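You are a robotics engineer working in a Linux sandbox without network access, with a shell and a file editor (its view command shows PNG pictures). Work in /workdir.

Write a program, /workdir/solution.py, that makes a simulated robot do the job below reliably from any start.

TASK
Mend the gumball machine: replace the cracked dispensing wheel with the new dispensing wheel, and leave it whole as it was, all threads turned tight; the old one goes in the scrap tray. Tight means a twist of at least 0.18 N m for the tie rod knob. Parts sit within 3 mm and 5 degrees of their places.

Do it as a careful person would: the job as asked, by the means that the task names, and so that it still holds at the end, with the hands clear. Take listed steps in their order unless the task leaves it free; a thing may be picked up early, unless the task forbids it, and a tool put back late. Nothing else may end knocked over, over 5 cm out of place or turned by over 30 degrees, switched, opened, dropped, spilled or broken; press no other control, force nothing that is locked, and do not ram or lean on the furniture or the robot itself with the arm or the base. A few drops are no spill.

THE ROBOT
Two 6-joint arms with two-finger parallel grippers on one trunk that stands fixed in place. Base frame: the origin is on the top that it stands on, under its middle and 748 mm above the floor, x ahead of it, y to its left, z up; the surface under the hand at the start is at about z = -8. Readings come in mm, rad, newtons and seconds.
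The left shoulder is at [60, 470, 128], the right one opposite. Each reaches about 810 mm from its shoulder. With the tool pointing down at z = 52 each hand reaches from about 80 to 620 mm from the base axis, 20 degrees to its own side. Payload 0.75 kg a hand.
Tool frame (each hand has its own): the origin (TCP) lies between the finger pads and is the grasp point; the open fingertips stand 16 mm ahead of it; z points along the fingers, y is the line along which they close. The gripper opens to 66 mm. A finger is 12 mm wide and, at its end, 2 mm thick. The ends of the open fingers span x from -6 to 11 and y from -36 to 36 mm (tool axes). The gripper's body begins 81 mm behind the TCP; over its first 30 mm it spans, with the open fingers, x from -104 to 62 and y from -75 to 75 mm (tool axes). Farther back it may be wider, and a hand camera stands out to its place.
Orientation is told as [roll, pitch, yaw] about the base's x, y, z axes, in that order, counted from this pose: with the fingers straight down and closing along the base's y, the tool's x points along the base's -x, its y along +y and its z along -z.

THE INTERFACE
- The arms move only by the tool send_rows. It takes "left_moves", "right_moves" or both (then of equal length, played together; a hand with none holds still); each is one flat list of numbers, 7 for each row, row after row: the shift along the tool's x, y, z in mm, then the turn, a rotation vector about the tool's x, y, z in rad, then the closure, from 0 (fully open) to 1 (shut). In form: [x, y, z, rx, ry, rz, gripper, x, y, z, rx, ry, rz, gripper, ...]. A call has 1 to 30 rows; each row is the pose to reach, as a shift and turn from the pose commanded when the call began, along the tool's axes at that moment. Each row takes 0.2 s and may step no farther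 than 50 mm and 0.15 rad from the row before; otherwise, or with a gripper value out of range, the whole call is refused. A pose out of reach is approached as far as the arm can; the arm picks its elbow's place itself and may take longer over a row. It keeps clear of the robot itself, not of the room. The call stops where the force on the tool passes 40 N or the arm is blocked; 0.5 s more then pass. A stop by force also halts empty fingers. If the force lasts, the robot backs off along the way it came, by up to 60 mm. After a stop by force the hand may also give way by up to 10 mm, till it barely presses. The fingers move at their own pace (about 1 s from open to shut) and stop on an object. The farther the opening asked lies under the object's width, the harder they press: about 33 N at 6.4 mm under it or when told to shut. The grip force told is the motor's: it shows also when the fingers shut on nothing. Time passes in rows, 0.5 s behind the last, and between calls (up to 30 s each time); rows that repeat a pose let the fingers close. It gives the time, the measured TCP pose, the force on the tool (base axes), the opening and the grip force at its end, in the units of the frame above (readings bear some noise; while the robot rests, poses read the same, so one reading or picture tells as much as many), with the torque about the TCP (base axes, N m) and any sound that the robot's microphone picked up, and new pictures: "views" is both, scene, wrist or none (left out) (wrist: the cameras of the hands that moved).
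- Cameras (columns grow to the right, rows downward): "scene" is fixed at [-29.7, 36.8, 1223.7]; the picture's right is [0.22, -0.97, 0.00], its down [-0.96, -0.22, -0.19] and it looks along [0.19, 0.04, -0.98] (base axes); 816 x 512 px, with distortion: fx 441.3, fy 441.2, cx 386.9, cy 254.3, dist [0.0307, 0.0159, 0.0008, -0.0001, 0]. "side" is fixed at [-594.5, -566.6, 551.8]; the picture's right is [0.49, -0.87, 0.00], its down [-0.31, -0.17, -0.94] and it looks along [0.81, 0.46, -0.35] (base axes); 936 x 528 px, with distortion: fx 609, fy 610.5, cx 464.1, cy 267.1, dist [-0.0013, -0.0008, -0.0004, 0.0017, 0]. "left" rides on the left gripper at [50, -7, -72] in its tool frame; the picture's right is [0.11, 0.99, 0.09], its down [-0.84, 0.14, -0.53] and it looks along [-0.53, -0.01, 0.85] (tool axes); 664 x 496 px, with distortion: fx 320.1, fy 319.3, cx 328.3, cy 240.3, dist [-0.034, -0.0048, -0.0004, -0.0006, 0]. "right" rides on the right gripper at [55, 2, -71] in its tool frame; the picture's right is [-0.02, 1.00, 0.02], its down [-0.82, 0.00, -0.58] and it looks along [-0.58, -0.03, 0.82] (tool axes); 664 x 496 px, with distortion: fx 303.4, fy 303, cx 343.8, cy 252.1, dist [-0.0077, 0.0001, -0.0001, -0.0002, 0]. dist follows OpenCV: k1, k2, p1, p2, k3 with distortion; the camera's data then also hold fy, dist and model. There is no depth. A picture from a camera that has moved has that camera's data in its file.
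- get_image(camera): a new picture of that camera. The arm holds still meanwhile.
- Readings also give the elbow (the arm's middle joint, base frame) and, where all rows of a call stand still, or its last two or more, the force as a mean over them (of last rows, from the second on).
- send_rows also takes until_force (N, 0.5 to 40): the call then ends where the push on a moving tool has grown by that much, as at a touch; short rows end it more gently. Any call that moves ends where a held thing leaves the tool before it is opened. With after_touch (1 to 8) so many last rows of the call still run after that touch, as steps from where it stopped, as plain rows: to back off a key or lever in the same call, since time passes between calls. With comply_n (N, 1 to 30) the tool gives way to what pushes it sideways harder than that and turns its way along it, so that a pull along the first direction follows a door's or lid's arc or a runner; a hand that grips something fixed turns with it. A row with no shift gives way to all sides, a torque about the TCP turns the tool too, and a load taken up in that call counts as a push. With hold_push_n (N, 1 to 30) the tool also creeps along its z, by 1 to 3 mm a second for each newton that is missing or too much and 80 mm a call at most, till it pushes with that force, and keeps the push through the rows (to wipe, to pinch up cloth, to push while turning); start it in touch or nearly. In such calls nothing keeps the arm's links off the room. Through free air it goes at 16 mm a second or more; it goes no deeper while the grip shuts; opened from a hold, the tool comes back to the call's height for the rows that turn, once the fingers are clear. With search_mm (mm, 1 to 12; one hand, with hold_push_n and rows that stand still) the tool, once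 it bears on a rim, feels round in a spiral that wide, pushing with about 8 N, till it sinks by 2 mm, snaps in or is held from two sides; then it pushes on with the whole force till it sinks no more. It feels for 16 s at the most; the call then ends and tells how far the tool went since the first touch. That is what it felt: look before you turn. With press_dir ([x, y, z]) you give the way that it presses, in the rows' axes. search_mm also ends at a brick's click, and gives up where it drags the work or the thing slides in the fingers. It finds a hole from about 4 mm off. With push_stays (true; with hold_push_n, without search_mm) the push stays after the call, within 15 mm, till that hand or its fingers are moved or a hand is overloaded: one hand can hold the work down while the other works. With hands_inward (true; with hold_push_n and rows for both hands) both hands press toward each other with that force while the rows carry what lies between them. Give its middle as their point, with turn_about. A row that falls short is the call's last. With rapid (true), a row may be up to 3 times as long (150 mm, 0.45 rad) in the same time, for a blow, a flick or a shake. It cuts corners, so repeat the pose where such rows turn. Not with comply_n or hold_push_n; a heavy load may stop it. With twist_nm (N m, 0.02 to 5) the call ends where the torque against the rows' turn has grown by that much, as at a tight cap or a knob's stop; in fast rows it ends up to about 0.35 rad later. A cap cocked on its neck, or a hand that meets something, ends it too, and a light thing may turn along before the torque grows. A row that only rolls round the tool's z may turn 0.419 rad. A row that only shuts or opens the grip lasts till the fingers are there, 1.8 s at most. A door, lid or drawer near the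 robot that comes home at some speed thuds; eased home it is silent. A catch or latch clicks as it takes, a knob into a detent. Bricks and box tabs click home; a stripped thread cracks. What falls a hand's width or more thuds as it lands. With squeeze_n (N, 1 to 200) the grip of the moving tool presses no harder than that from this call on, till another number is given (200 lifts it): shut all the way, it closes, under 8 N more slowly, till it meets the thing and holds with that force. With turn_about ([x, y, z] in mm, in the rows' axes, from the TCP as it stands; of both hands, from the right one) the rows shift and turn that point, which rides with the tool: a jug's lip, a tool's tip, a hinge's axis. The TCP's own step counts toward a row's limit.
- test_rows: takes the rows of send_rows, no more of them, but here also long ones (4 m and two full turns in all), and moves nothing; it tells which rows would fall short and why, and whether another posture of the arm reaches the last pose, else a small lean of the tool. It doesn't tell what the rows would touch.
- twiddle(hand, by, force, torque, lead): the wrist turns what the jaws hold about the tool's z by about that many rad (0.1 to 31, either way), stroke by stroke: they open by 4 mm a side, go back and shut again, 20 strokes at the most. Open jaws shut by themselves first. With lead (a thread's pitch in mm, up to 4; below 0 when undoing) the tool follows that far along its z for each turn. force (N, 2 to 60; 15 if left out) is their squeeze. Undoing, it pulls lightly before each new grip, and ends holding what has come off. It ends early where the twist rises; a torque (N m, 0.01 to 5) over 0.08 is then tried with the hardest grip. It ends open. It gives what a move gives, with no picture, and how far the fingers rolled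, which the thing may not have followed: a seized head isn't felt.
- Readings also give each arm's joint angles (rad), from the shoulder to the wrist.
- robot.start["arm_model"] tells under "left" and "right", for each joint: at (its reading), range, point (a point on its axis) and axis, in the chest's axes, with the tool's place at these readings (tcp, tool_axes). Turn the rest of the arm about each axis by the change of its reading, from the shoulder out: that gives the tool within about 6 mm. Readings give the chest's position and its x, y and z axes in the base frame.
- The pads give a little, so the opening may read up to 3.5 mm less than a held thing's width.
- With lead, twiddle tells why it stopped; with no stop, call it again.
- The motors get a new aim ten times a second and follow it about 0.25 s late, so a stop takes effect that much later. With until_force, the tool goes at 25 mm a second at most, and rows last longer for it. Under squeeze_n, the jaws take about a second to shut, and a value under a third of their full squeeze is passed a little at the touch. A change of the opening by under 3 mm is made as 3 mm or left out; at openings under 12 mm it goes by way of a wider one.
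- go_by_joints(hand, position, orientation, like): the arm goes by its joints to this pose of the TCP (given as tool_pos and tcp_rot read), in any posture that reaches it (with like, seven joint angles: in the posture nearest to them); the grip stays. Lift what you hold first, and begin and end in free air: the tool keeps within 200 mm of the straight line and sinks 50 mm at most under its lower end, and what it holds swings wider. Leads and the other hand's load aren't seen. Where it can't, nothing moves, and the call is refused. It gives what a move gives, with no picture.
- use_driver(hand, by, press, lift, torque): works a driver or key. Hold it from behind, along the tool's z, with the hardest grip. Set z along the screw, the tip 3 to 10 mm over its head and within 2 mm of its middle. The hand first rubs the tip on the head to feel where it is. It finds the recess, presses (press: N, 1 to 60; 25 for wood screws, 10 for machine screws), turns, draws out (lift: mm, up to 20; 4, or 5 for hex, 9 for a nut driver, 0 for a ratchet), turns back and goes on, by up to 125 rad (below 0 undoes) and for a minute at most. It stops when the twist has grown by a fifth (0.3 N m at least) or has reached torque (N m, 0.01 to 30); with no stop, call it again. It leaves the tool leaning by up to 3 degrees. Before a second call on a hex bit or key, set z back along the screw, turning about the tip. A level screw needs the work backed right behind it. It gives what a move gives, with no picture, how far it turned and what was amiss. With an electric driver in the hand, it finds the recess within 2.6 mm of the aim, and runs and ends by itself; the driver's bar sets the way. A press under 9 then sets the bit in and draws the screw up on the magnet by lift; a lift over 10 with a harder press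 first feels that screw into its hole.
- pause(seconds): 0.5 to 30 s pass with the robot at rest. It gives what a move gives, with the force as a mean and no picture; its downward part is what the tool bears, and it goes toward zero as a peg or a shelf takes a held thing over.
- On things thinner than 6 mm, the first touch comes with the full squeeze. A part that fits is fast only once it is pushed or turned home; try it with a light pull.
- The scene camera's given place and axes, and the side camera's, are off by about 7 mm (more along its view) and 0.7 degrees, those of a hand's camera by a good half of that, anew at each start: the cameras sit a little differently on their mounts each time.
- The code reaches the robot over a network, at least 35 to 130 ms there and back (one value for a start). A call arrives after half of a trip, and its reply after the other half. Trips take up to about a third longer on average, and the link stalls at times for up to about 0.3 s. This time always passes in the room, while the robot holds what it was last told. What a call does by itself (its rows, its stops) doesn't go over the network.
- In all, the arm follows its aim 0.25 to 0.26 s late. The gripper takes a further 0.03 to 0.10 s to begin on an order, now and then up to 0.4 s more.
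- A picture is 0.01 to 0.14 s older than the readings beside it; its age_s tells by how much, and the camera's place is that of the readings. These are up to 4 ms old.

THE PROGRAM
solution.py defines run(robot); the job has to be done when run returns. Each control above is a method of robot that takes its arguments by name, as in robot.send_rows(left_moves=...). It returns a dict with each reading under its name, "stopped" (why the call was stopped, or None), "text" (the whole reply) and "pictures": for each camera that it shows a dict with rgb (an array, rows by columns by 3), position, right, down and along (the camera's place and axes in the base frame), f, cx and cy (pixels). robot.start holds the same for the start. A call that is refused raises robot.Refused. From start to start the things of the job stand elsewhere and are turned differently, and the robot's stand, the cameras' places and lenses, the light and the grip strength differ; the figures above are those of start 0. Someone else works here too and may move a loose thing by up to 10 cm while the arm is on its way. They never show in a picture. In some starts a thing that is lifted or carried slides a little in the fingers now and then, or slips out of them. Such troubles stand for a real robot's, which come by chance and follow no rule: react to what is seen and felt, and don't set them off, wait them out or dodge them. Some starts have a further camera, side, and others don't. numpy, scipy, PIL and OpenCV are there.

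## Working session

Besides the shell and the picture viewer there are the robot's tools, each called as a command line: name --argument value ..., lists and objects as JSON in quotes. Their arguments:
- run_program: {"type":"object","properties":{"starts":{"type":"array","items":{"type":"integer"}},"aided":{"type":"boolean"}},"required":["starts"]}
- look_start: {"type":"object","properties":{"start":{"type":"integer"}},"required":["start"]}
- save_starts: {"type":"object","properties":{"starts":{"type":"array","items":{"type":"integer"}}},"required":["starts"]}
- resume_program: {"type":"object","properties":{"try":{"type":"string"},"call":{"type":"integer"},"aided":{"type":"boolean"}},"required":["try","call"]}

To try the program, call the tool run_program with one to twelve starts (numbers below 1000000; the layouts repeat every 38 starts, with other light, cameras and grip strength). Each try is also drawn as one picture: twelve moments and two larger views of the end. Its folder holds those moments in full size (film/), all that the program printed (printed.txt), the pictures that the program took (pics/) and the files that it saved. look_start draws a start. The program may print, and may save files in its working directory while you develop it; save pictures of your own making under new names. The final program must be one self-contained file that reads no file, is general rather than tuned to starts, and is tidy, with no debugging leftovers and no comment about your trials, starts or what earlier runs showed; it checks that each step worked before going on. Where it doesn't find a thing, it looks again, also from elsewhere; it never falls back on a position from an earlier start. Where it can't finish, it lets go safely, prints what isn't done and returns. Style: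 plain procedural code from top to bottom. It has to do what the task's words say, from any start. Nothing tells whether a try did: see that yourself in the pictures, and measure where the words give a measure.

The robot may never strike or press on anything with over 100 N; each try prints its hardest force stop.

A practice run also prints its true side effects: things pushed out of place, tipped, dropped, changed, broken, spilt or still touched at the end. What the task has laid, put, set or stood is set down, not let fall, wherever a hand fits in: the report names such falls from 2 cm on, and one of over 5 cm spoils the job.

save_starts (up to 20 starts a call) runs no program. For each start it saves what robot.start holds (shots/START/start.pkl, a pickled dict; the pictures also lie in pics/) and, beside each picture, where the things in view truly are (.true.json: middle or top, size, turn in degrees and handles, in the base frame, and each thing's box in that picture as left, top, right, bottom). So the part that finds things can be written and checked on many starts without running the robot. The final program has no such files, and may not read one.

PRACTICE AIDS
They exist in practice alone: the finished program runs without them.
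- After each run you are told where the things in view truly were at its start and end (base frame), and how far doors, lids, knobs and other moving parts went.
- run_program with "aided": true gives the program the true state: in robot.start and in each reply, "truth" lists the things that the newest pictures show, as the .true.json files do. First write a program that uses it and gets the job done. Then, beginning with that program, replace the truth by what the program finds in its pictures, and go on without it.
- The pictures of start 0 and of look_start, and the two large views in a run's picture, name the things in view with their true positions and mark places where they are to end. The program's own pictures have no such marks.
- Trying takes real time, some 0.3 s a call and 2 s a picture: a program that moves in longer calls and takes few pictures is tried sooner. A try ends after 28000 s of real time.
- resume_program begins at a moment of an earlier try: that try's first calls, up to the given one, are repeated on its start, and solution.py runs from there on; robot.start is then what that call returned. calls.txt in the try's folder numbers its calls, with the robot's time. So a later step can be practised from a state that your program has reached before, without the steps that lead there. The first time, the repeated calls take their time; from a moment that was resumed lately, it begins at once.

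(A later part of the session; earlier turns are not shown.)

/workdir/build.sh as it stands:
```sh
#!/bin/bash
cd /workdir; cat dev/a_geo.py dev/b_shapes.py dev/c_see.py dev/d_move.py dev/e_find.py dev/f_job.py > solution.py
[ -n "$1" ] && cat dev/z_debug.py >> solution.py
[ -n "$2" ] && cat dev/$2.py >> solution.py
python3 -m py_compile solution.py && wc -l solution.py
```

```bash
cd /workdir && cat dev/d_move.py
```

```text
# ---------------------------------------------------------------- moving the arms

# Corners of the gripper's body, its two cameras and the wrist, then the fingertips, in the tool frame.
GRIPPER = np.array([[x, side * y, z] for side in (1, -1) for x, y, z in (
    (-104, 25, -81), (-65, 25, -81), (-25, 75, -81), (30, 75, -81), (0, 55, -45), (68, 20, -58), (40, 40, -130),
    (40, 40, -180), (30, 40, -230), (10, 35, 16))], float)
# Upright cylinders (x, y, radius, top) round the robot's own mast and the arms' bases.
FIXTURES = [(0, 0, 56, 75), (0, 0, 40, 135), (-20, 0, 36, 230), (-55, 0, 36, 330), (-90, 0, 36, 430),
            (60, 470, 85, 170), (60, -470, 85, 170)]
# Upright cylinders (radius, top) round each thing at scale 1.
BULK = {"machine": [(90, 100), (62, 132)], "globe": [(64, 90), (48, 104), (32, 121)], "lid": [(36, 28)],
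        "rod": [(16, 154)], "old wheel": [(42, 32)], "new wheel": [(42, 32)], "stand": [(38, 54)], "tray": [(85, 36)]}


def other(hand):
    return HANDS[1 - HANDS.index(hand)]


def shoulder(hand):
    return STATE["arm"][hand]["point"][1]


def polar(hand, place):
    """Bearing and level distance of a place from the shoulder."""
    x, y = place[:2] - shoulder(hand)[:2]
    return np.arctan2(y, x), np.hypot(x, y)


def hand_axes(heading, lean, roll=0.0):
    """The tool pointing down, then leaning toward a heading; its camera looks that way from behind."""
    return turn(heading * UP) @ turn([0, -lean, 0]) @ DOWNWARD @ turn(roll * UP)


def heading_of(pose):
    return np.arctan2(-pose[1, 0], -pose[0, 0])


def clearance(points):
    """How far the points stay from the robot's fixtures and from all known things that are not held."""
    posts = np.array(FIXTURES + [(*KNOWN[name][:2], radius * KNOWN[name][6], KNOWN[name][2] + top * KNOWN[name][6])
                                 for name in BULK if name in KNOWN and name not in STATE["held"]
                                 for radius, top in BULK[name]])
    aside = np.linalg.norm(points[:, None, :2] - posts[:, :2], axis=2) - posts[:, 2]
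    return np.maximum(aside, points[:, 2:] - posts[:, 3]).min()


def ease(hand, pose):
    """Roughly by how many mm a pose keeps off the arm's limits and off obstacles, less a toll for twisting."""
    bearing = polar(hand, pose[:3, 3])[0]
    twist = wrap(heading_of(pose) - bearing)
    wrist = pose[:3, 3] - 200 * pose[:3, 2] - shoulder(hand)
    room = min(30, 595 - np.linalg.norm(wrist), (np.hypot(*wrist[:2]) - 30) / 2, clearance(apply(pose, GRIPPER[GRIPPER[:, 2] < 0])))
    if abs(twist) > 1.9 or room < -30:
        return -100.0
    joints, miss = inverse(hand, pose, [bearing, 0, 1.6, 0, 1.2, -twist])
    limits = STATE["arm"][hand]["range"]
    angle = min((joints - limits[:, 0]).min(), (limits[:, 1] - joints).min(), joints[4] - 0.05, 1.5 - abs(joints[3]))
    return min(room, 120 * (angle - 0.05)) - 8 * abs(twist) - 10 * miss


def send(hand, rows, **options):
    """Send rows of shifts and turns with the present grip; notices when a held part is gone."""
    moves = [float(value) for row in rows for value in (*row, STATE["grip"][hand])]
    reply = note(STATE["robot"].send_rows(**{hand + "_moves": moves}, **options))
    for name, (holder, _) in list(STATE["held"].items()):
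        if reply[holder + "_finger_gap"] < STATE["width"] - 6:
            let_go_of(name)
            raise Slipped(name)
    return reply


def let_go_of(name):
    KNOWN[name][:6] = pack(pose_of(name))
    del STATE["held"][name]


def set_gap(hand, gap):
    STATE["grip"][hand] = max(0.0, 1 - gap / 66)
    return send(hand, np.zeros((1, 6)))[hand + "_finger_gap"]


def roll(hand, angle, advance=0.0, step=0.4, **options):
    count = int(abs(angle) / step) + 1
    return send(hand, np.outer(np.arange(1, count + 1) / count, [0, 0, advance, 0, 0, angle]), **options)


def move(hand, *poses, step=36.0):
    """Go straight from pose to pose. Each joint is led by its friction's dead band, so that it arrives."""
    path, start, joints = [], tool(hand), STATE["joints"][hand] + KNOWN[hand][:6]
    for pose in poses:
        shift, swing = pose[:3, 3] - start[:3, 3], turn_vector(pose[:3, :3] @ start[:3, :3].T)
        count = int(max(np.linalg.norm(shift) / step, np.linalg.norm(swing) / 0.1)) + 1
        for share in np.arange(1, count + 1) / count:
            between = frame(start[:3, 3] + share * shift, turn(share * swing) @ start[:3, :3])
            joints, miss = inverse(hand, between, joints)
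            if miss > 5:
                raise Stuck("a place is out of the %s arm's reach" % hand)
            path.append(joints - KNOWN[hand][:6])
        start = pose
    dead_band = np.array([4.5, np.clip(polar(hand, start[:3, 3])[1] / 55, 3, 9), 8.5, 2.3, 2.5, 5]) / 1000
    for first in range(0, len(path), 30):
        at, lead, rows = STATE["joints"][hand], STATE["lead"][hand], []
        undo = np.linalg.inv(forward(hand, at + lead))
        for joints in path[first:first + 30]:
            moving = np.abs(joints - at) > 0.0012
            lead, at = np.where(moving, np.sign(joints - at) * dead_band, lead), np.where(moving, joints, at)
            row = undo @ forward(hand, at + lead)
            rows.append([*row[:3, 3], *turn_vector(row[:3, :3])])
        STATE["lead"][hand] = np.zeros(6)
        if send(hand, rows)["stopped"]:
            return False
        STATE["lead"][hand] = np.clip(at + lead - STATE["joints"][hand], -dead_band, dead_band)
    return True


def settle(hand, pose, within=0.8, step=8.0, point=np.zeros(3)):
    """Repeat a move till a point that rides with the tool has truly arrived."""
    for _ in range(6):
        miss = apply(tool(hand), point) - apply(pose, point)
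        if np.hypot(*miss[:2]) < within and abs(miss[2]) < 2.2:
            return
        move(hand, pose, step=step)


def arc(hand, start, goal, height, inward):
    """Poses on a swing round the shoulder, no lower than height and drawn inward halfway."""
    (bearing, radius), (last_bearing, last_radius) = polar(hand, start[:3, 3]), polar(hand, goal[:3, 3])
    swing = last_bearing - bearing + wrap(heading_of(goal) - last_bearing) - wrap(heading_of(start) - bearing)
    rest = turn_vector((turn(swing * UP) @ start[:3, :3]).T @ goal[:3, :3])
    count = int(np.linalg.norm(goal[:2, 3] - start[:2, 3]) / 30 + abs(swing)) + 1
    poses = []
    for share in np.linspace(0, 1, count + 1):
        out = radius + share * (last_radius - radius) - inward * np.sin(share * np.pi)
        place = shoulder(hand) + out * level(bearing + share * (last_bearing - bearing))
        place[2] = max(height, start[2, 3] + share * (goal[2, 3] - start[2, 3]))
        poses.append(frame(place, turn(share * swing * UP) @ start[:3, :3] @ turn(share * rest)))
    return poses


def travel(hand, goal):
    """Go up as far as needed, across, and down to a pose, with the hand and its load clear of everything."""
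    start = tool(hand)
    points = np.concatenate([GRIPPER] + [apply(np.linalg.inv(start) @ scaled_pose(name), SHAPES[name][0][0][::4])
                                         for name, (holder, _) in STATE["held"].items() if holder == hand])
    low, high = sorted([start[2, 3], goal[2, 3]])
    routes = []
    for height in [*np.arange(low, high, 40), high, *np.arange(high + 20, max(high + 30, 300), 20)]:
        for inward in (0, 60):
            poses = arc(hand, start, goal, height, inward)
            room = clearance(np.concatenate([apply(pose, points) for pose in poses]))
            stretch = max(np.linalg.norm(apply(pose, -200 * UP) - shoulder(hand)) for pose in poses)
            routes.append((min(room, 25, 2 * (600 - stretch)) - 0.03 * (height + inward), poses))
    if not move(hand, *max(routes, key=lambda route: route[0])[1], goal):
        raise Stuck("the %s arm met something on its way" % hand)


def overlook(hand, bearing, radius=175.0):
    """Hold the hand high and near its shoulder, looking over the table."""
    place = shoulder(hand) * [1, 1, 0] + radius * level(bearing) + 330 * UP
    STATE["grip"][hand] = 0.0
    travel(hand, frame(place, hand_axes(bearing, 0.12)))


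def rest(hand):
    overlook(hand, polar(hand, KNOWN["machine"])[0])


def lower(hand, goal, mouths):
    """Step down to a pose, slowly at the heights where a part may catch, till something bears it.

    Returns how far above the pose that was."""
    small = 1.2 + polar(hand, goal[:3, 3])[1] / 150
    height, free, owed = tool(hand)[2, 3] - goal[2, 3], [], 0.0
    while height > -15 and owed < 5 * small:
        room = min(height - mouth - 5 for mouth in (*mouths, 0) if height > mouth - 8 or mouth == 0)
        step = small if owed else np.clip(room, small, 30)
        went = move(hand, shifted(goal, (height - step) * UP), step=4.0)
        sunk, force = height - (tool(hand)[2, 3] - goal[2, 3]), STATE["reading"][hand + "_ft_force"][2]
        height -= sunk
        load = force - min(free[-3:], default=2)
        owed = owed + min(step - sunk, small) if sunk < step / 2 else 0.0
        if not went or load > 12 or (owed and load > (4 if height < 2.5 else 9)):
            break
        if not owed:
            free.append(max(force, 0))
    if owed:
        send(hand, [[*(0.6 * owed * tool(hand)[2, :3]), 0, 0, 0]])
    return height
```

```bash
cd /workdir && cat dev/e_find.py
```

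```text
# ---------------------------------------------------------------- finding things

CELL = 4.0
GRID = np.stack(np.meshgrid(np.arange(-200, 640, CELL), np.arange(-600, 600, CELL)), -1)
# Per thing: the height and radius at which it shows from above, the turn after which it looks the same,
# and how freely a fit may change its pose.
LOOKS = {"whole machine": (50, 70, np.pi / 2, [40, 40, 15, 0.06, 0.06, 0.5, 0.05]),
         "watched machine": (50, 70, np.pi / 2, [20, 20, 1, 0, 0, 0.3]),
         "machine": (50, 70, np.pi / 2, [20, 20, 1, 0, 0, 0.3]),
         "old wheel": (12, 42, 2 * np.pi / 3, [20, 20, 1.5, 0, 0, 0.5]),
         "new wheel": (12, 42, 2 * np.pi / 3, [20, 20, 1.5, 0, 0, 0.5]),
         "globe": (104, 36, 0.1, [20, 20, 1.5]),
         "lid": (12, 36, 0.1, [20, 20, 1.5]),
         "stand": (35, 32, np.pi / 2, [20, 20, 0.5, 0, 0, 0.5, 0.1, 0, 0.08]),
         "tray": (25, 70, np.pi, [20, 20, 0.5, 0, 0, 0.5, 0.08, 0.08])}
# How far a hand's joint offsets and its camera's shift and turn are expected to be off.
ARM_SPREAD = [0.02, 0.01, 0.01, 0.04, 0.03, 0.05, 3.5, 3, 3.5, 0.004, 0.004, 0.004]


def plan_view(view, height):
    """The picture as seen from above on the grid at a height, black where it shows nothing."""
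    points = apply(np.linalg.inv(camera_pose(view)), np.dstack([GRID, np.full(GRID.shape[:2], height)]))
    return sample(cv2.blur(view["rgb"], (3, 3)), project(view, points), border=cv2.BORDER_CONSTANT)


def unlike_table(plan):
    """From 0 to 1, how much warmer than the blue table top each cell is, and which cells are bright enough to tell."""
    blue = plan[..., 2] - plan[..., 0]
    table = np.median(plan[blue >= np.percentile(blue[plan.sum(2) > 0], 80)], axis=0)
    warmer = (warmth(plan) - warmth(table))[..., 0] / max(-warmth(table)[0], 0.2)
    return np.clip(2 * warmer - 0.6, 0, 1), plan.max(2) > 0.5 * table.max()


def candidates(name, view):
    """The likeliest places for a thing: islands of its size that stand out from the table."""
    height, radius = np.array(LOOKS[name][:2]) * KNOWN[name][6]
    plan = plan_view(view, KNOWN[name][2] + height)
    marked = redness(plan)[..., 0] if tone_of(name) is redness else np.multiply(*unlike_table(plan))
    steps = np.arange(-25, 26) * CELL
    distance = np.hypot(*np.meshgrid(steps, steps))
    inner, outer = distance < radius, (distance > radius + 6) & (distance < radius + 28)
    score = cv2.filter2D(marked, -1, inner / inner.sum() - outer / outer.sum())
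    for _ in range(4):
        place = GRID[np.unravel_index(score.argmax(), score.shape)]
        if score.max() > 0.03:
            yield place
        score[np.linalg.norm(GRID - place, axis=2) < 1.3 * radius] = 0


def recognize(name, view, places=None):
    """Try a thing at likely places in a picture, turned every way. Returns the best sight or None."""
    before, sights = KNOWN[name], []
    period, spread = LOOKS[name][2:]
    for place in places or list(candidates(name, view)):
        for extra in np.arange(0, period, 0.4):
            KNOWN[name] = np.r_[place, before[2], 0, 0, before[5] + wrap(extra, period), before[6:]]
            sight = locate(name, [view], spread, 20, 0.6, (12, 8, 5, 3))
            if sight and np.abs(sight["pose"][6:] / before[6:] - 1).max() < 0.25:
                sights.append(sight)
    best = max(sights, key=lambda sight: sight["agreement"] - 0.02 * abs(sight["pose"][5] - before[5]), default=None)
    KNOWN[name] = best["pose"].copy() if best else before
    return best


def search(name, hands):
    """Sweep the table with the hands' cameras till a thing shows."""
    guess = KNOWN.pop(name)
    for radius in (175, 290):
        for hand in hands:
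            for bearing in (1.3, 1.75, 0.85, 0.4):
                overlook(hand, -np.sign(shoulder(hand)[1]) * bearing, radius)
                KNOWN[name] = guess
                sight = recognize(name, shoot(hand))
                if sight:
                    return sight
                del KNOWN[name]
    raise Stuck("the %s is nowhere to be seen" % name)


def search_table(name, hands, scale):
    yaw = KNOWN[name][5] if name in KNOWN else 0.0
    KNOWN[name] = np.array([0, 0, STATE["table"], 0, 0, yaw, scale, 1, 1])
    return search(name, hands)


def aim(hand, target, distance, twist, lean, spin=0.0):
    """The tool pose that shows a target at a distance, a little above the fingertips in the picture."""
    axes, mount = hand_axes(polar(hand, target)[0] + twist, lean, spin), STATE["mount"][hand]
    return frame(target - axes @ apply(mount, distance * np.array([0, -0.2, 0.98])), axes)


def calibrate():
    """Find the machine, and use it and the fingers as patterns to learn the joints' and cameras' errors."""
    name = "whole machine"
    priors = {hand: (np.zeros(12), ARM_SPREAD) for hand in HANDS}
    priors[name] = (np.array([0, 0, 0, 0, 0, 0, 0.93, 1, 1]), [1000, 1000, 10, 0, 0, 10, 0.06])
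    KNOWN[name], sights = priors[name][0].copy(), []

    def learn(sight):
        sights.append(sight)
        KNOWN[name][3:5] = 0
        for tolerance in (200, 3):
            adjust(sights, priors, tolerance)

    for hand in HANDS:
        overlook(hand, -np.sign(shoulder(hand)[1]) * 1.3)
        sights += fit([(shoot(hand), "fingers")], {hand: priors[hand]}, 30, (20, 10, 5, 3))
    for hand in HANDS:
        learn(search(name, [hand]))
    for hand in HANDS:
        KNOWN["machine"], seen = KNOWN[name].copy(), 0
        stack_up(["old wheel", "globe", "lid", "rod"])
        middle = apply(scaled_pose(name), 125 * UP)
        for angles in ((0, 0.3, 0), (0.5, 0.35, 0.6), (0.6, 0.75, 0), (0, 0.85, 0), (-0.6, 0.6, 0), (-0.5, 0.35, -0.6)):
            for distance in (260, 300, 225):
                pose = aim(hand, middle, distance, *np.multiply(angles, [-1, 1, -1] if hand == "right" else 1))
                if ease(hand, pose) > 0 and clearance(apply(pose, GRIPPER)) > 35:
                    travel(hand, pose)
                    sight = locate(name, [shoot(hand)], [15, 15, 10, 0.03, 0.03, 0.05, 0.02], 28)
                    if sight:
                        learn(sight)
                        seen += 1
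                    break
        rest(hand)
        if seen < 2:
            raise Stuck("the %s hand cannot see the machine well enough" % hand)
    fit([(sight["view"], sight["name"]) for sight in sights], priors, 0, (4, 3))
    KNOWN["machine"], STATE["table"] = KNOWN[name].copy(), KNOWN[name][2]
    stack_up(STATE["stack"])


def sight_machine(hand):
    """Look at the machine from near by with the working hand, and let the other one keep watch from afar."""
    rest(other(hand))
    watch_machine(other(hand), STATE["watcher"] == other(hand))
    covered = "globe" in STATE["stack"]
    for distance in (260, 300) if covered else (190, 260):
        travel(hand, aim(hand, apply(scaled_pose("machine"), 85 * UP), distance, 0, 0.6 if covered else 0.3))
        before = KNOWN["machine"].copy()
        if locate("machine", [shoot(hand)], LOOKS["machine"][3], 20):
            carry_stack(before)
            return
    raise Stuck("the machine is not where it was")


def watch_machine(hand, same_spot=True):
    """Follow the machine with a resting hand's camera. From a new spot, only a large shift counts."""
    name = "watched machine"
    if not same_spot:
        KNOWN[name] = KNOWN["machine"].copy()
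    before, last, view = KNOWN["machine"].copy(), KNOWN[name].copy(), shoot(hand)
    if locate(name, [view], [20, 20, 0, 0, 0, 0.3], least=0.6) or recognize(name, view):
        shift = (KNOWN[name] - last) * [1, 1, 0, 0, 0, 1, 0, 0, 0]
        if same_spot or np.hypot(*shift[:2]) > 6:
            KNOWN["machine"] += shift
            carry_stack(before)
    STATE["watcher"] = hand


def carry_stack(before):
    """Move the beliefs about the stacked parts along with the one about the machine."""
    change = pose_of("machine") @ np.linalg.inv(unpack(before))
    for name in STATE["stack"]:
        KNOWN[name][:6] = pack(change @ unpack(KNOWN[name]))


def inspect(hand, name, distance, twists):
    """Look closely at a thing on the table; if it has gone, search for it first."""
    for _ in range(3):
        views = []
        for twist in twists:
            travel(hand, aim(hand, KNOWN[name][:3] + LOOKS[name][0] * UP, distance, twist, 0))
            views.append(shoot(hand))
        if locate(name, views, LOOKS[name][3], 28, 0.6):
            return
        search_table(name, [hand], KNOWN[name][6])
    raise Stuck("the %s cannot be made out" % name)


def find_free_spot(hand, name):
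    """A bare piece of table near the machine where the hand can set a part down."""
    spots = [np.r_[place, STATE["table"]] for place in GRID[::8, ::8].reshape(-1, 2)
             if 300 < polar(hand, place)[1] < 500]
    spots = [spot for spot in spots if clearance(spot[None] - 200 * UP) > 105]
    spots.sort(key=lambda spot: np.linalg.norm(spot - KNOWN["machine"][:3]) + 0.5 * polar(hand, spot)[1])
    bare, looked = np.zeros(GRID.shape[:2], bool), []
    for spot in spots:
        bearing = polar(hand, spot)[0]
        pose = grasp_pose(name, frame(spot), bearing)
        if min(ease(hand, pose), ease(hand, backed(pose, 35, 35))) < 18:
            continue
        if all(abs(bearing - done) > 0.15 for done in looked):
            overlook(hand, bearing, 260)
            warm, bright = unlike_table(plan_view(shoot(hand), STATE["table"]))
            bare |= bright & (warm < 0.5)
            looked.append(bearing)
        if bare[np.linalg.norm(GRID - spot[:2], axis=2) < 95].mean() > 0.985:
            return spot
    raise Stuck("there is no free spot for the %s" % name)
```

```bash
cd /workdir && cat dev/f_job.py dev/z_debug.py
```

```text
# ---------------------------------------------------------------- handling the parts

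# Per part, in mm at scale 1: the ledge that the fingertips stay above, the width between them,
# and the tool's lean in rad.
GRASPS = {"old wheel": (12, 30, 0.3), "new wheel": (12, 30, 0.3), "globe": (103, 62, 0.45), "lid": (13, 37.5, 0.45),
          "rod": (133, 30, 0.8)}
# Per part: the height of its foot in the machine (the rod's before it is screwed in), and how far above
# that it enters each opening on its way.
SEATS = {"old wheel": (93, [38, 13]), "new wheel": (93, [38, 13]), "globe": (108.5, [10]), "lid": (220.3, [8]),
         "rod": (124.5, [124, 10])}
# Where to try next when a part catches on a rim: along and across the hand's heading.
PECKS = [(0, 0), (0, 0), (1, 0), (-1, 0), (0, 1), (0, -1), (2, 0), (-2, 0), (1, 1), (-1, -1), (-1, 1), (1, -1)]


def seat_of(name):
    return apply(scaled_pose("machine"), SEATS[name][0] * UP)


def stack_up(names):
    STATE["stack"] = names
    for name in names:
        KNOWN[name] = np.r_[seat_of(name), KNOWN["machine"][3:]]


def grasp_pose(name, part, heading):
    ledge, _, lean = GRASPS[name]
    axes = hand_axes(heading, lean)
    return frame(apply(part, (ledge * KNOWN[name][6] + 10.5) * UP) - axes @ [4, 0, 10], axes)


def backed(pose, back, up):
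    return shifted(pose, up * UP - back * level(heading_of(pose)))


def seat_yaws(name):
    """The yaws at which a part sits in the machine as it did before; any will do for the rod."""
    count = {"new wheel": 3, "rod": 36}.get(name, 1)
    return KNOWN["machine"][5] + STATE["phase"] * (count == 3) + np.arange(count) * 2 * np.pi / count


def choose_heading(hand, name):
    """The heading from which a part is easiest to take and, if it goes back in, to seat."""
    def merit(heading):
        pose = grasp_pose(name, pose_of(name), heading)
        here = min(ease(hand, pose), ease(hand, backed(pose, 35, 35)))
        if name in STATE["stack"] or name in ("rod", "old wheel") or here < -30:
            return here
        above = frame(seat_of(name) + 50 * UP)
        there = max(ease(hand, grasp_pose(name, above, heading + yaw - KNOWN[name][5])) for yaw in seat_yaws(name))
        return min(here, there) + 0.2 * max(here, there)

    return max(polar(hand, KNOWN[name])[0] + np.arange(-12, 13) * 0.15, key=merit)


def check_part(hand, name):
    """From just behind a free part, see whether it is there and refine its pose."""
    view = shoot(hand)
    if name != "rod":
        return recognize(name, view, [KNOWN[name][:2]])
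    if name not in STATE["stack"]:
        return locate(name, [view], [0, 0, 3, 0.04, 0.04], 20, 0.35)
    sight = locate("lid", [view], [5, 5, 1], 20, 0.35)
    off = (KNOWN["lid"][:2] - KNOWN[name][:2]) / (120 * KNOWN[name][6])
    KNOWN[name][3:5] = -off[1], off[0]
    return sight


def take(hand, name):
    """Grip a part, wherever it has got to."""
    width = GRASPS[name][1] * KNOWN[name][6]
    for _ in range(6):
        heading, before = choose_heading(hand, name), KNOWN[name].copy()
        STATE["grip"][hand] = max(0.0, 1 - (width + 22) / 66)
        travel(hand, backed(grasp_pose(name, pose_of(name), heading), 35, 35))
        if not check_part(hand, name):
            find_again(hand, name)
            continue
        change = np.abs(KNOWN[name] - before)
        if change[:2].max() > 12 or (change[5] > 0.25 and name not in STATE["stack"]):
            continue
        pose = grasp_pose(name, pose_of(name), heading)
        settle(hand, backed(pose, 18, 5), 2.0)
        settle(hand, pose, 1.1, 5.0)
        STATE["width"] = set_gap(hand, 0)
        if abs(STATE["width"] - width) < 3:
            STATE["held"][name] = hand, np.linalg.inv(tool(hand))
            return
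        set_gap(hand, width + 22)
        move(hand, backed(pose, 18, 5), backed(pose, 35, 35), step=10)
    raise Stuck("the %s cannot be gripped" % name)


def find_again(hand, name):
    """Look for a part that is not where it was believed: on the machine, then on the table."""
    sight_machine(hand)
    if name in STATE["stack"]:
        return
    if name == "rod":
        raise Stuck("the tie rod is out of its stand")
    search_table(name, [hand], KNOWN[name][6])


def lift(hand, name):
    """Draw a held part straight up out of whatever it sits in."""
    rise = 15.0
    if name in STATE["stack"]:
        rise += SEATS[name][1][0] * KNOWN[name][6]
        STATE["stack"].remove(name)
    elif name == "rod":
        rise += stand_top()[2] - KNOWN[name][2]
    if not move(hand, shifted(tool(hand), rise * UP), step=7):
        raise Stuck("the %s does not come free" % name)


def check_grip(hand, name, more_views=()):
    """Measure how a part lies in the fingers."""
    spread = [3, 3, 4, 0.03, 0.03] if name == "rod" else [6, 6, 4, 0.06, 0.06, 0.1 * name.endswith("wheel")]
    return locate(name, [shoot(hand), *more_views], spread, 20, 0.35)


def stand_top():
    return apply(scaled_pose("stand"), 53.5 * UP)


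def put(hand, name, target, yaws, mouths=(), slack=2.5, helper=None):
    """Carry the held part over target(), feel it down till it bears, and let go once it is home."""
    def goal(yaw):
        return frame(target(), turn(yaw * UP)) @ np.linalg.inv(pose_of(name)) @ tool(hand)

    top = max(mouths, default=0)
    yaw = max(yaws, key=lambda yaw: min(ease(hand, goal(yaw)), ease(hand, shifted(goal(yaw), (top + 15) * UP))))
    for attempt, peck in enumerate(PECKS):
        for _ in range(3):
            aimed = goal(yaw)
            travel(hand, shifted(aimed, (top + (10 if attempt else 15)) * UP))
            check_grip(hand, name, helper() if helper else ())
            if np.linalg.norm(goal(yaw)[:3, 3] - aimed[:3, 3]) < 10:
                break
        pose = goal(yaw)
        pose = shifted(pose, turn(heading_of(pose) * UP)[:, :2] @ peck * (3.0 if name == "rod" else 1.5))
        foot = apply(np.linalg.inv(tool(hand)), pose_of(name)[:3, 3])
        settle(hand, shifted(pose, (top + 6) * UP), 0.8 if mouths else 3.0, 5.0, foot)
        if lower(hand, pose, mouths) < slack:
            break
        move(hand, shifted(pose, (top + 10) * UP), step=7)
    else:
        raise Stuck("the %s does not go into its place" % name)
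    let_go_of(name)
    set_gap(hand, STATE["width"] + 22)
    move(hand, backed(tool(hand), 16, 7), backed(tool(hand), 35, 35), step=8)


def transfer(hand, name, deliver, *details):
    """Take a part and deliver it, anew if it slips out or does not end up right."""
    for _ in range(5):
        try:
            take(hand, name)
            lift(hand, name)
            if deliver(hand, name, *details):
                return
        except Slipped:
            print("The %s slipped out of the fingers." % name)
            recover(hand, name)
    raise Stuck("the %s does not stay where it belongs" % name)


def recover(hand, name):
    """Work out where a part that slipped has come to lie."""
    set_gap(hand, STATE["width"] + 22)
    move(hand, backed(tool(hand), 35, 20), step=10)
    if np.linalg.norm(KNOWN[name][:2] - KNOWN["machine"][:2]) < 30:
        STATE["stack"].append(name)
        KNOWN[name][:5] = *seat_of(name), 0, 0
    else:
        KNOWN[name][2:5] = STATE["table"], 0, 0


ANY_YAW = np.arange(36) * np.pi / 18


def into_stand(hand, name):
    depth = 0.8 * (stand_top()[2] - STATE["table"])
    put(hand, name, lambda: stand_top() - depth * UP, ANY_YAW, [depth], depth - 18)
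    return True


def onto_table(hand, name, spot):
    put(hand, name, lambda: spot, ANY_YAW, slack=8)
    return True


def into_tray(hand, name):
    def follow_tray():
        pose = tool(hand)
        travel(hand, frame(backed(pose, 60, 130)[:3, 3], pose[:3, :3]))
        view = shoot(hand)
        locate("tray", [view], [20, 20, 0, 0, 0, 0.3], 20) or recognize("tray", view)
        travel(hand, shifted(pose, 40 * UP))
        return ()

    put(hand, name, lambda: KNOWN["tray"][:3] + 4 * UP, ANY_YAW, slack=8)
    check_part(hand, name)
    inspect(hand, "tray", 260, [0])
    inside = np.abs(apply(np.linalg.inv(scaled_pose("tray")), KNOWN[name][:3]))
    return (inside < [45, 30, 12]).all()


def into_machine(hand, name):
    def keep_watch():
        watch_machine(other(hand))
        return ()

    def watch_rod():
        side = other(hand)
        travel(side, aim(side, KNOWN["lid"][:3] + 40 * UP, 200, np.sign(shoulder(side)[1]) * 0.45, 0.75))
        return [shoot(side)]

    def target():
        below = KNOWN["globe"] if name == "lid" else KNOWN["lid"] if name == "rod" else KNOWN["machine"]
        return np.r_[below[:2], seat_of(name)[2]]

    mouths = [mouth * KNOWN[name][6] for mouth in SEATS[name][1]]
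    put(hand, name, target, seat_yaws(name), mouths, 3.5, watch_rod if name == "rod" else keep_watch)
    STATE["stack"].append(name)
    if name == "rod":
        return True
    seen = locate(name, [shoot(hand)], [5, 5, 3, 0.05, 0.05, 0.2 * (name == "new wheel")], 20)
    off = KNOWN[name][:3] - seat_of(name)
    turned = np.abs(wrap(KNOWN[name][5] - seat_yaws(name))).min()
    return seen and np.abs(off).max() < 4.5 and np.hypot(*KNOWN[name][3:5]) < 0.05 and turned < 0.06


# ---------------------------------------------------------------- the tie rod's thread

STROKE = 4.4
LEAD = 1.25 / (2 * np.pi)


def knob_pose(hand, out, spin):
    """The tool upright round the knob, which stands out by so many mm."""
    place = apply(scaled_pose("machine"), 248 * UP) + (20 + out) * UP
    return frame(place, hand_axes(polar(hand, place)[0], 0, spin))


def reach_knob(hand, out):
    sight_machine(hand)
    pose = knob_pose(hand, out, 0)
    STATE["grip"][hand] = 0.25
    travel(hand, backed(pose, 55, 12))
    settle(hand, pose, 2.0)


def grip_knob(hand, out, spin):
    """Roll the open hand to a spin, centre it on the machine's axis and shut it on the knob."""
    width = GRASPS["rod"][1] * KNOWN["rod"][6]
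    roll(hand, spin - STATE["joints"][hand][5] - KNOWN[hand][5])
    for _ in range(3):
        watch_machine(other(hand))
        settle(hand, knob_pose(hand, out, spin), 1.2)
        if abs(set_gap(hand, 0) - width) < 3:
            return
        set_gap(hand, width + 16)
    raise Stuck("the knob cannot be gripped")


def release_knob(hand):
    set_gap(hand, GRASPS["rod"][1] * KNOWN["rod"][6] + 16)


def leave_knob(hand):
    roll(hand, -STATE["joints"][hand][5])
    move(hand, backed(tool(hand), 55, 10), step=15)
    rest(hand)


def rod_is_free(hand):
    """Pull lightly on the knob and see whether the lid stays behind."""
    def lid_below_tool():
        before = KNOWN["lid"].copy()
        seen = locate("lid", [shoot(hand)], [2, 2, 8], 20, 0.3)
        depth, KNOWN["lid"] = tool(hand)[2, 3] - KNOWN["lid"][2], before
        return depth if seen else np.nan

    pose, first = tool(hand), lid_below_tool()
    move(hand, shifted(pose, 8 * UP), step=3)
    gained = lid_below_tool() - first
    move(hand, pose, step=3)
    return gained > 3


def unscrew(hand):
    reach_knob(hand, 0)
    for stroke in range(1, 18):
        grip_knob(hand, min((stroke - 1) * STROKE * LEAD, 8), STROKE / 2)
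        roll(hand, -STROKE, -1.5)
        free = stroke > 10 and stroke % 2 and rod_is_free(hand)
        release_knob(hand)
        if free:
            return leave_knob(hand)
    raise Stuck("the tie rod does not come out of its thread")


def tighten(hand):
    """Turn in small steps till the twist is well over what is asked. Returns the twist reached."""
    grip_knob(hand, 0, -1.2)
    twists = []
    for _ in range(20):
        twists.append(roll(hand, 0.06)[hand + "_torque"][2] - STATE["drag"])
        if len(twists) > 1 and min(twists[-2:]) > 0.32:
            break
    release_knob(hand)
    return np.mean(sorted(twists)[-3:])


def screw_in(hand):
    reach_knob(hand, 8)
    drags = []
    for stroke in range(20):
        grip_knob(hand, max(8 - stroke * STROKE * LEAD, 0), -STROKE / 2)
        reply = roll(hand, STROKE, 1.5, 0.3, twist_nm=0.2)
        release_knob(hand)
        if not reply["stopped"]:
            drags.append(reply[hand + "_torque"][2])
        elif len(drags) > 3:
            STATE["drag"] = np.median(drags)
            if tighten(hand) > 0.22:
                return leave_knob(hand)
    raise Stuck("the tie rod does not come tight")


# ---------------------------------------------------------------- the job

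def mend(todo):
    """Do the job, striking each stage off todo when it is done."""
    calibrate()
    scale = KNOWN["machine"][6]
    search_table("tray", HANDS[::-1], 1.0)
    fitter = min(HANDS, key=lambda hand: polar(hand, KNOWN["tray"])[1])
    opener = other(fitter)
    search_table("new wheel", [fitter], scale)
    search_table("stand", [opener], scale)
    inspect(opener, "stand", 190, [-0.6, 0.6])

    unscrew(min(HANDS, key=lambda hand: polar(hand, KNOWN["machine"])[1]))
    sight_machine(opener)
    transfer(opener, "rod", into_stand)
    for name in ("lid", "globe"):
        transfer(opener, name, onto_table, find_free_spot(opener, name))
    todo.pop(0)

    inspect(fitter, "tray", 260, [0])
    sight_machine(fitter)
    if not recognize("old wheel", shoot(fitter), [KNOWN["old wheel"][:2]]):
        raise Stuck("the cracked wheel cannot be made out")
    STATE["phase"] = KNOWN["old wheel"][5] - KNOWN["machine"][5]
    transfer(fitter, "old wheel", into_tray)
    todo.pop(0)

    transfer(fitter, "new wheel", into_machine)
    todo.pop(0)

    sight_machine(opener)
    for name in ("globe", "lid", "rod"):
        transfer(opener, name, into_machine)
    todo.pop(0)

    rest(opener)
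    screw_in(min(HANDS, key=lambda hand: polar(hand, KNOWN["machine"])[1]))
    todo.pop(0)


def run(robot):
    KNOWN.clear()
    STATE.update(robot=robot, mount={}, held={}, stack=[], watcher=None, phase=0.0,
                 grip=dict.fromkeys(HANDS, 0.0), lead=dict.fromkeys(HANDS, np.zeros(6)))
    load_arms(robot.start)
    for hand in HANDS:
        make_view(hand, robot.start["pictures"][hand])
    todo = ["opening the machine", "scrapping the cracked wheel", "fitting the new wheel", "closing the machine",
            "tightening the knob"]
    try:
        mend(todo)
        print("The machine is mended.")
    except (Stuck, robot.Refused) as trouble:
        print("Stopped: %s. Not done: %s." % (trouble, ", ".join(todo)))


# ================================================================ DEBUG (dev builds only)
import pickle as _pickle, traceback as _tb, copy as _copy, time as _time
np.set_printoptions(precision=2, suppress=True, linewidth=220)
_D = {"depth": 0, "n": 0, "truth": {}, "calls": 0, "quiet": 0}
_TRUE = {"old wheel": "cracked dispensing wheel", "new wheel": "new dispensing wheel", "globe": "machine globe", "lid": "machine lid", "rod": "tie rod knob", "tray": "scrap tray"}
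_MID = {"old wheel": 16.4, "new wheel": 16.4, "globe": 60.5, "lid": 14, "rod": 77, "tray": 17}


def _log(*a):
    with open("log.txt", "a") as f:
        print("%6.1f #%d" % (STATE.get("reading", {}).get("clock", 0), _D["calls"]), "  " * _D["depth"], *a, file=f)


def _short(x):
    if isinstance(x, dict):
        return "sight(%.2f n%d)" % (x.get("agreement", -1), x["count"]) if "pairs" in x else "v%s" % x.get("id") if "rgb" in x else "{}"
    if isinstance(x, np.ndarray) and x.shape == (4, 4):
        return "P%s h%.2f l%.2f" % (x[:3, 3].round(1), heading_of(x), np.arccos(np.clip(-x[2, 2], -1, 1)))
    if isinstance(x, (list, tuple)) and len(x) and isinstance(x[0], dict):
        return ",".join(map(_short, x))
    if isinstance(x, float):
        return "%.2f" % x
    return "" if callable(x) or isinstance(x, (list, tuple)) or (isinstance(x, np.ndarray) and x.size > 9) else str(x)


def _versus(name):
    if name not in KNOWN:
        return ""
    p = np.r_[pack(pose_of(name)), KNOWN[name][6:]]; p[3:6] = np.degrees(p[3:6])
    t = _D["truth"].get(_TRUE.get(name))
    out = "[%.1f %.1f %.1f | %.1f %.1f %.1f | %.3f %.2f %.2f]" % tuple(p)
    if t:
        out += " ERR %s yaw %s tilt %s" % ((apply(scaled_pose(name), _MID[name] * UP) - t["centre"]).round(1), t["yaw"], t.get("tilt"))
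    return out


def _wrap(fname, enter=True, thing=None, quiet=False):
    inner = globals()[fname]

    def outer(*a, **k):
        head = "%s(%s)" % (fname, " ".join(map(_short, a)))
        mute = _D["quiet"]
        if enter and not mute:
            _log(head)
        _D["depth"] += enter; _D["quiet"] += quiet
        try:
            r = inner(*a, **k)
        finally:
            _D["depth"] -= enter; _D["quiet"] -= quiet
        if not mute and (not enter or r is not None):
            _log(fname if enter else head, "->", _short(r), _versus(a[thing]) if thing is not None else "")
        return r
    globals()[fname] = outer


for _f in "calibrate search sight_machine inspect find_free_spot take find_again lift put transfer recover into_stand onto_table into_tray into_machine unscrew screw_in tighten rod_is_free lower grip_knob travel settle".split():
    if _f in globals():
        _wrap(_f)
_wrap("locate", False, 0); _wrap("recognize", False, 0, True)


def _snapshot():
    return _copy.deepcopy({"KNOWN": KNOWN, "STATE": {k: ({a: b for a, b in v.items() if a != "pictures"} if k == "reading" else v) for k, v in STATE.items() if k != "robot"}})


class _Robot:
    def __init__(self, robot):
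        self.robot, self.start, self.Refused = robot, robot.start, robot.Refused

    def get_image(self, camera):
        r = self.robot.get_image(camera=camera); _D["calls"] += 1; _D["n"] += 1
        _D["truth"] = {t["name"]: t for t in r.get("truth", [])}
        p = dict(r["pictures"][camera]); p["rgb"] = cv2.imencode(".jpg", np.ascontiguousarray(p["rgb"]), [1, 97, cv2.IMWRITE_JPEG_SAMPLING_FACTOR, cv2.IMWRITE_JPEG_SAMPLING_FACTOR_444])[1]
        with open("views.pkl", "ab") as f:
            _pickle.dump({"id": _D["calls"], "hand": camera, "pic": p, "truth": _D["truth"], **_snapshot()}, f)
        return r

    def send_rows(self, **k):
        r = self.robot.send_rows(**k); _D["calls"] += 1
        h = "left" if "left_moves" in k else "right"; note(r)
        extra = [l[:200] for l in r["text"].split("\n") if not l.startswith(("left_", "right_", "clock", "chest", "truth")) and "joints allow" not in l]
        _log(". %s n%d %s F%s T%s gap %.1f gf %.0f" % (h[0], len(k[h + "_moves"]) // 7, _short(tool(h)), r[h + "_ft_force"], r[h + "_torque"], r[h + "_finger_gap"], r[h + "_grasp_force"]), "!! %s" % extra if extra else "")
        return r


_shoot = shoot


def shoot(hand):
    v = _shoot(hand); v["id"] = _D["calls"]
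    return v


_calibrate = calibrate


def calibrate():
    _calibrate()
    for h in HANDS:
        _log("CAL", h, KNOWN[h] * np.r_[[1e3] * 6, 1, 1, 1, [1e3] * 3])
    _log("CAL machine", _versus("machine"), "lid", _versus("lid"))


_run = run


def run(robot):
    try:
        _run(_Robot(robot))
    except Exception:
        _log(_tb.format_exc()); print("CRASH", _tb.format_exc()[-400:])
    _log("END cpu %.0f" % _time.process_time())
```

```bash
cd /workdir && ./build.sh debug && cat off.py && cat mont.py && cat pm.py
```

```text
1320 solution.py
import pickle,sys,json,glob,time
def src(*n):
    for f in n: exec(compile(open(f'/workdir/dev/{f}.py').read(),f,'exec'),globals())
src('a_geo','b_shapes','c_see')
np.set_printoptions(precision=2,suppress=True,linewidth=200)
def begin(start):
    KNOWN.clear(); STATE.update(mount={},held={}); load_arms(start)
    return {c:make_view(c,p) for c,p in start['pictures'].items()}
def shot(s): return pickle.load(open(f'/workdir/shots/{s}/start.pkl','rb'))
def truths(s): return {t['name']:t for f in glob.glob(f'/workdir/shots/{s}/pics/*.true.json') for t in json.load(open(f))['things']}
def draw(targets,k=1,gamma=.75):
    view=targets[0][0]
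    im=cv2.resize((255*(view['rgb']/255.)**gamma).astype(np.uint8),None,fx=k,fy=k,interpolation=cv2.INTER_CUBIC)
    for v,name,shapes in targets:
        for pieces,tone in shapes:
            sp,n=outline(view,name,pieces)
            for p in project(view,apply(to_camera(view,name),sp)): cv2.circle(im,tuple(((p+.5)*k*8-4).astype(int)),7,(0,255,0),-1,cv2.LINE_AA,3)
    return im
def sheet(ims,cols,w,out='/workdir/pics/c.png',labels=None):
    h=w*ims[0].shape[0]//ims[0].shape[1]; W=np.zeros((h*-(-len(ims)//cols),w*cols,3),np.uint8)
    for i,im in enumerate(ims):
        t=cv2.resize(im,(w,h),interpolation=cv2.INTER_AREA if im.shape[1]>w else cv2.INTER_CUBIC)
        if labels: cv2.putText(t,str(labels[i]),(3,14),0,.45,(255,255,0),1,cv2.LINE_AA)
        W[i//cols*h:i//cols*h+h,i%cols*w:i%cols*w+w]=t
    cv2.imwrite(out,W[...,::-1])
def geofit(worlds,g,gsig,rounds=6,reach=3):
    """worlds: list of (arm, known, priors, [(view,name,fn)]) with fn(g)->shapes; shared geometry g by Schur complement."""
    from scipy.spatial import cKDTree
    g=np.array(g,float); g0=g.copy(); gsig=np.array(gsig,float)+1e-9
    for it in range(rounds):
        H=np.diag(1/gsig**2); b=(g-g0)/gsig**2; E=[]; rc=reach if np.isscalar(reach) else reach[it]
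        for arm,known,priors,items in worlds:
            STATE['arm']=arm; KNOWN.clear(); KNOWN.update(known)
            fit([(v,n,fn(g)) for v,n,fn in items],priors,0,(rc,))
            free=[(k,i) for k,(_,sp) in priors.items() for i in np.flatnonzero(sp)]; sp=np.array([priors[k][1][i] for k,i in free],float)
            n=len(g); m=len(free); A=np.zeros((n+m,n+m)); a=np.zeros(n+m); A[n:,n:]=np.eye(m); a[n:]=np.array([KNOWN[k][i]-priors[k][0][i] for k,i in free])/sp
            for v,name,fn in items:
                s=match(v,name,fn(g),rc)
                if len(s['pairs'])<5: continue
                e=misfit(s); E+=list(e); P=s['pairs'][:,:3].copy()
                V=lambda g: np.concatenate([p for pieces,_ in fn(g) for p,_ in pieces]); V0=V(g)
                # locate each spot on a vertex pair of one piece
                I,J_=[],[]; o=0
                for pieces,_ in fn(g):
                    for p,_ in pieces:
                        hl=cv2.convexHull(np.clip(project(v,apply(to_camera(v,name),p)),-4000,4000).astype(np.float32),returnPoints=False)[:,0]+o; o+=len(p); I+=list(hl); J_+=list(np.roll(hl,-1))
                I=np.array(I);J_=np.array(J_); d=V0[J_]-V0[I]; f=np.clip(((P[:,None]-V0[I])*d).sum(2)/((d*d).sum(1)+1e-12),0,1)
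                k=np.linalg.norm(V0[I]+f[...,None]*d-P[:,None],axis=2).argmin(1); f=f[np.arange(len(k)),k][:,None]
                J=np.zeros((len(e),n+m+3))
                for c in range(n):
                    if gsig[c]<1e-6: continue
                    g[c]+=.01; dV=V(g)-V0; g[c]-=.01
                    s['pairs'][:,:3]=P+dV[I[k]]*(1-f)+dV[J_[k]]*f; J[:,c]=(misfit(s)-e)*100
                s['pairs'][:,:3]=P
                for c,(key,i) in enumerate(free):
                    if key in (name,v['camera'],v['held'].get(name)):
                        KNOWN[key][i]+=1e-3*sp[c]; J[:,n+c]=(misfit(s)-e)*1e3; KNOWN[key][i]-=1e-3*sp[c]
                if name!='fingers' and v['held'].get(name)!=v['camera']:
                    X=apply(to_camera(v,name),P)
                    for c in range(3): J[:,c-3]=((project(v,X+.5*np.eye(3)[c])-project(v,X))*s['pairs'][:,3:5]).sum(1)
                w=1/(1+(e/(rc/2.5))**2)**2/2.25; F=J.T@(J*w[:,None]); r=J.T@(e*w); pl=F[:-3,-3:]@np.linalg.inv(F[-3:,-3:]+np.eye(3))
                A+=F[:-3,:-3]-pl@F[-3:,:-3]; a+=r[:-3]-pl@r[-3:]
            Kk=A[:n,n:]@np.linalg.inv(A[n:,n:]); H+=A[:n,:n]-Kk@A[n:,:n]; b+=a[:n]-Kk@a[n:]
        g-=np.linalg.solve(H,b)
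        print(it,'med',round(np.median(np.abs(E)),3),'in',round(np.mean(np.abs(E)<1.2),3),g,flush=True)
    print('sd',np.sqrt(np.diag(np.linalg.inv(H))))
    return g

SP=[.02,.01,.01,.04,.03,.05,3.5,3,3.5,.004,.004,.004]
U=np.r_[[1e3]*6,1,1,1,[1e3]*3]
def start0():
    begin(shot(0))
    KNOWN['left']=np.array([36.07,12.18,-1.19,-75.61,-30.35,-27.8,-5.46,-3.87,6.63,9.23,-0.83,-4.92])/U
    KNOWN['right']=np.array([-10.75,-3.32,2.8,19.47,5.78,-27.4,4.22,0.82,-2.86,2.97,7.84,0.78])/U
def pic(run,tag):
    d=pickle.load(open(f'/workdir/runs/0{run}_start0/{tag}.pkl','rb')); note(d['r']); return make_view(d['h'],d['pic'])
import sys
from PIL import Image, ImageDraw
# usage: mont.py out cols width files...
out,cols,w=sys.argv[1],int(sys.argv[2]),int(sys.argv[3]); fs=sys.argv[4:]
h=w*3//4
W=Image.new('RGB',(w*cols,h*((len(fs)+cols-1)//cols)))
for i,f in enumerate(fs):
    box=None
    if ':' in f: f,b=f.split(':'); box=tuple(map(int,b.split(',')))
    im=Image.open(f).convert('RGB')
    if box: im=im.crop(box)
    k=min(w/im.width,h/im.height)
    im=im.resize((int(im.width*k),int(im.height*k)),Image.LANCZOS)
    ImageDraw.Draw(im).text((2,2),f.replace('runs/','').replace('pics/',''),fill=(255,255,0))
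    W.paste(im,((i%cols)*w,(i//cols)*h))
W.save(out)
import sys,pickle
from PIL import Image, ImageDraw
# usage: pm.py folder cols width crop tags...
d,cols,w,crop=sys.argv[1],int(sys.argv[2]),int(sys.argv[3]),sys.argv[4]; fs=sys.argv[5:]
box=tuple(map(int,crop.split(','))) if ',' in crop else (0,0,664,496)
h=w*(box[3]-box[1])//(box[2]-box[0])
W=Image.new('RGB',(w*cols,h*((len(fs)+cols-1)//cols)))
for i,f in enumerate(fs):
    im=Image.fromarray(pickle.load(open(f'runs/{d}/{f}.pkl','rb'))['pic']['rgb']).crop(box).resize((w,h),Image.LANCZOS)
    ImageDraw.Draw(im).text((2,2),f,fill=(255,255,0)); W.paste(im,((i%cols)*w,(i//cols)*h))
W.save('pics/c.png')
```

run_program --starts '[0]' --aided true

```text
start 0: the program ran to its end; ended at 215 s after 157 calls; force stops 0; side effects: gum rod is still touched; picture: runs/016_start0/film.png
truly, at the start (base frame, mm): new dispensing wheel middle [32.0, -213.0, 9.0], turned -104.0 degrees; machine globe middle [196.0, -27.0, 161.0], turned -96.0 degrees; machine lid middle [196.0, -27.0, 227.0], turned -96.0 degrees; tie rod knob middle [196.0, -27.0, 186.0], turned -96.0 degrees; cracked dispensing wheel middle [196.0, -27.0, 102.0], turned -96.0 degrees; gum scrap top [213.0, -340.0, -4.0], turned -79.0 degrees; scrap tray middle [213.0, -340.0, 9.0], turned -79.0 degrees; machine leaflet middle [538.0, -232.0, 117.0], turned -98.0 degrees
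truly, at the end (base frame, mm): new dispensing wheel middle [32.0, -213.0, 9.0], turned -104.0 degrees; machine globe middle [196.0, -27.0, 161.0], turned -96.0 degrees; machine lid middle [196.0, -26.0, 227.0], turned -96.0 degrees; tie rod knob middle [196.0, -26.0, 194.0], turned 152.0 degrees; cracked dispensing wheel middle [196.0, -26.0, 102.0], turned -96.0 degrees; gum scrap top [213.0, -340.0, -4.0], turned -79.0 degrees; machine body middle [191.0, -26.0, 57.0], turned -96.0 degrees; scrap tray middle [213.0, -340.0, 9.0], turned -79.0 degrees; machine leaflet middle [538.0, -232.0, 117.0], turned -98.0 degrees
Stopped: a place is out of the left arm's reach. Not done: opening the machine, scrapping the cracked wheel, fitting the new wheel, closing the machine, tightening the knob.
```

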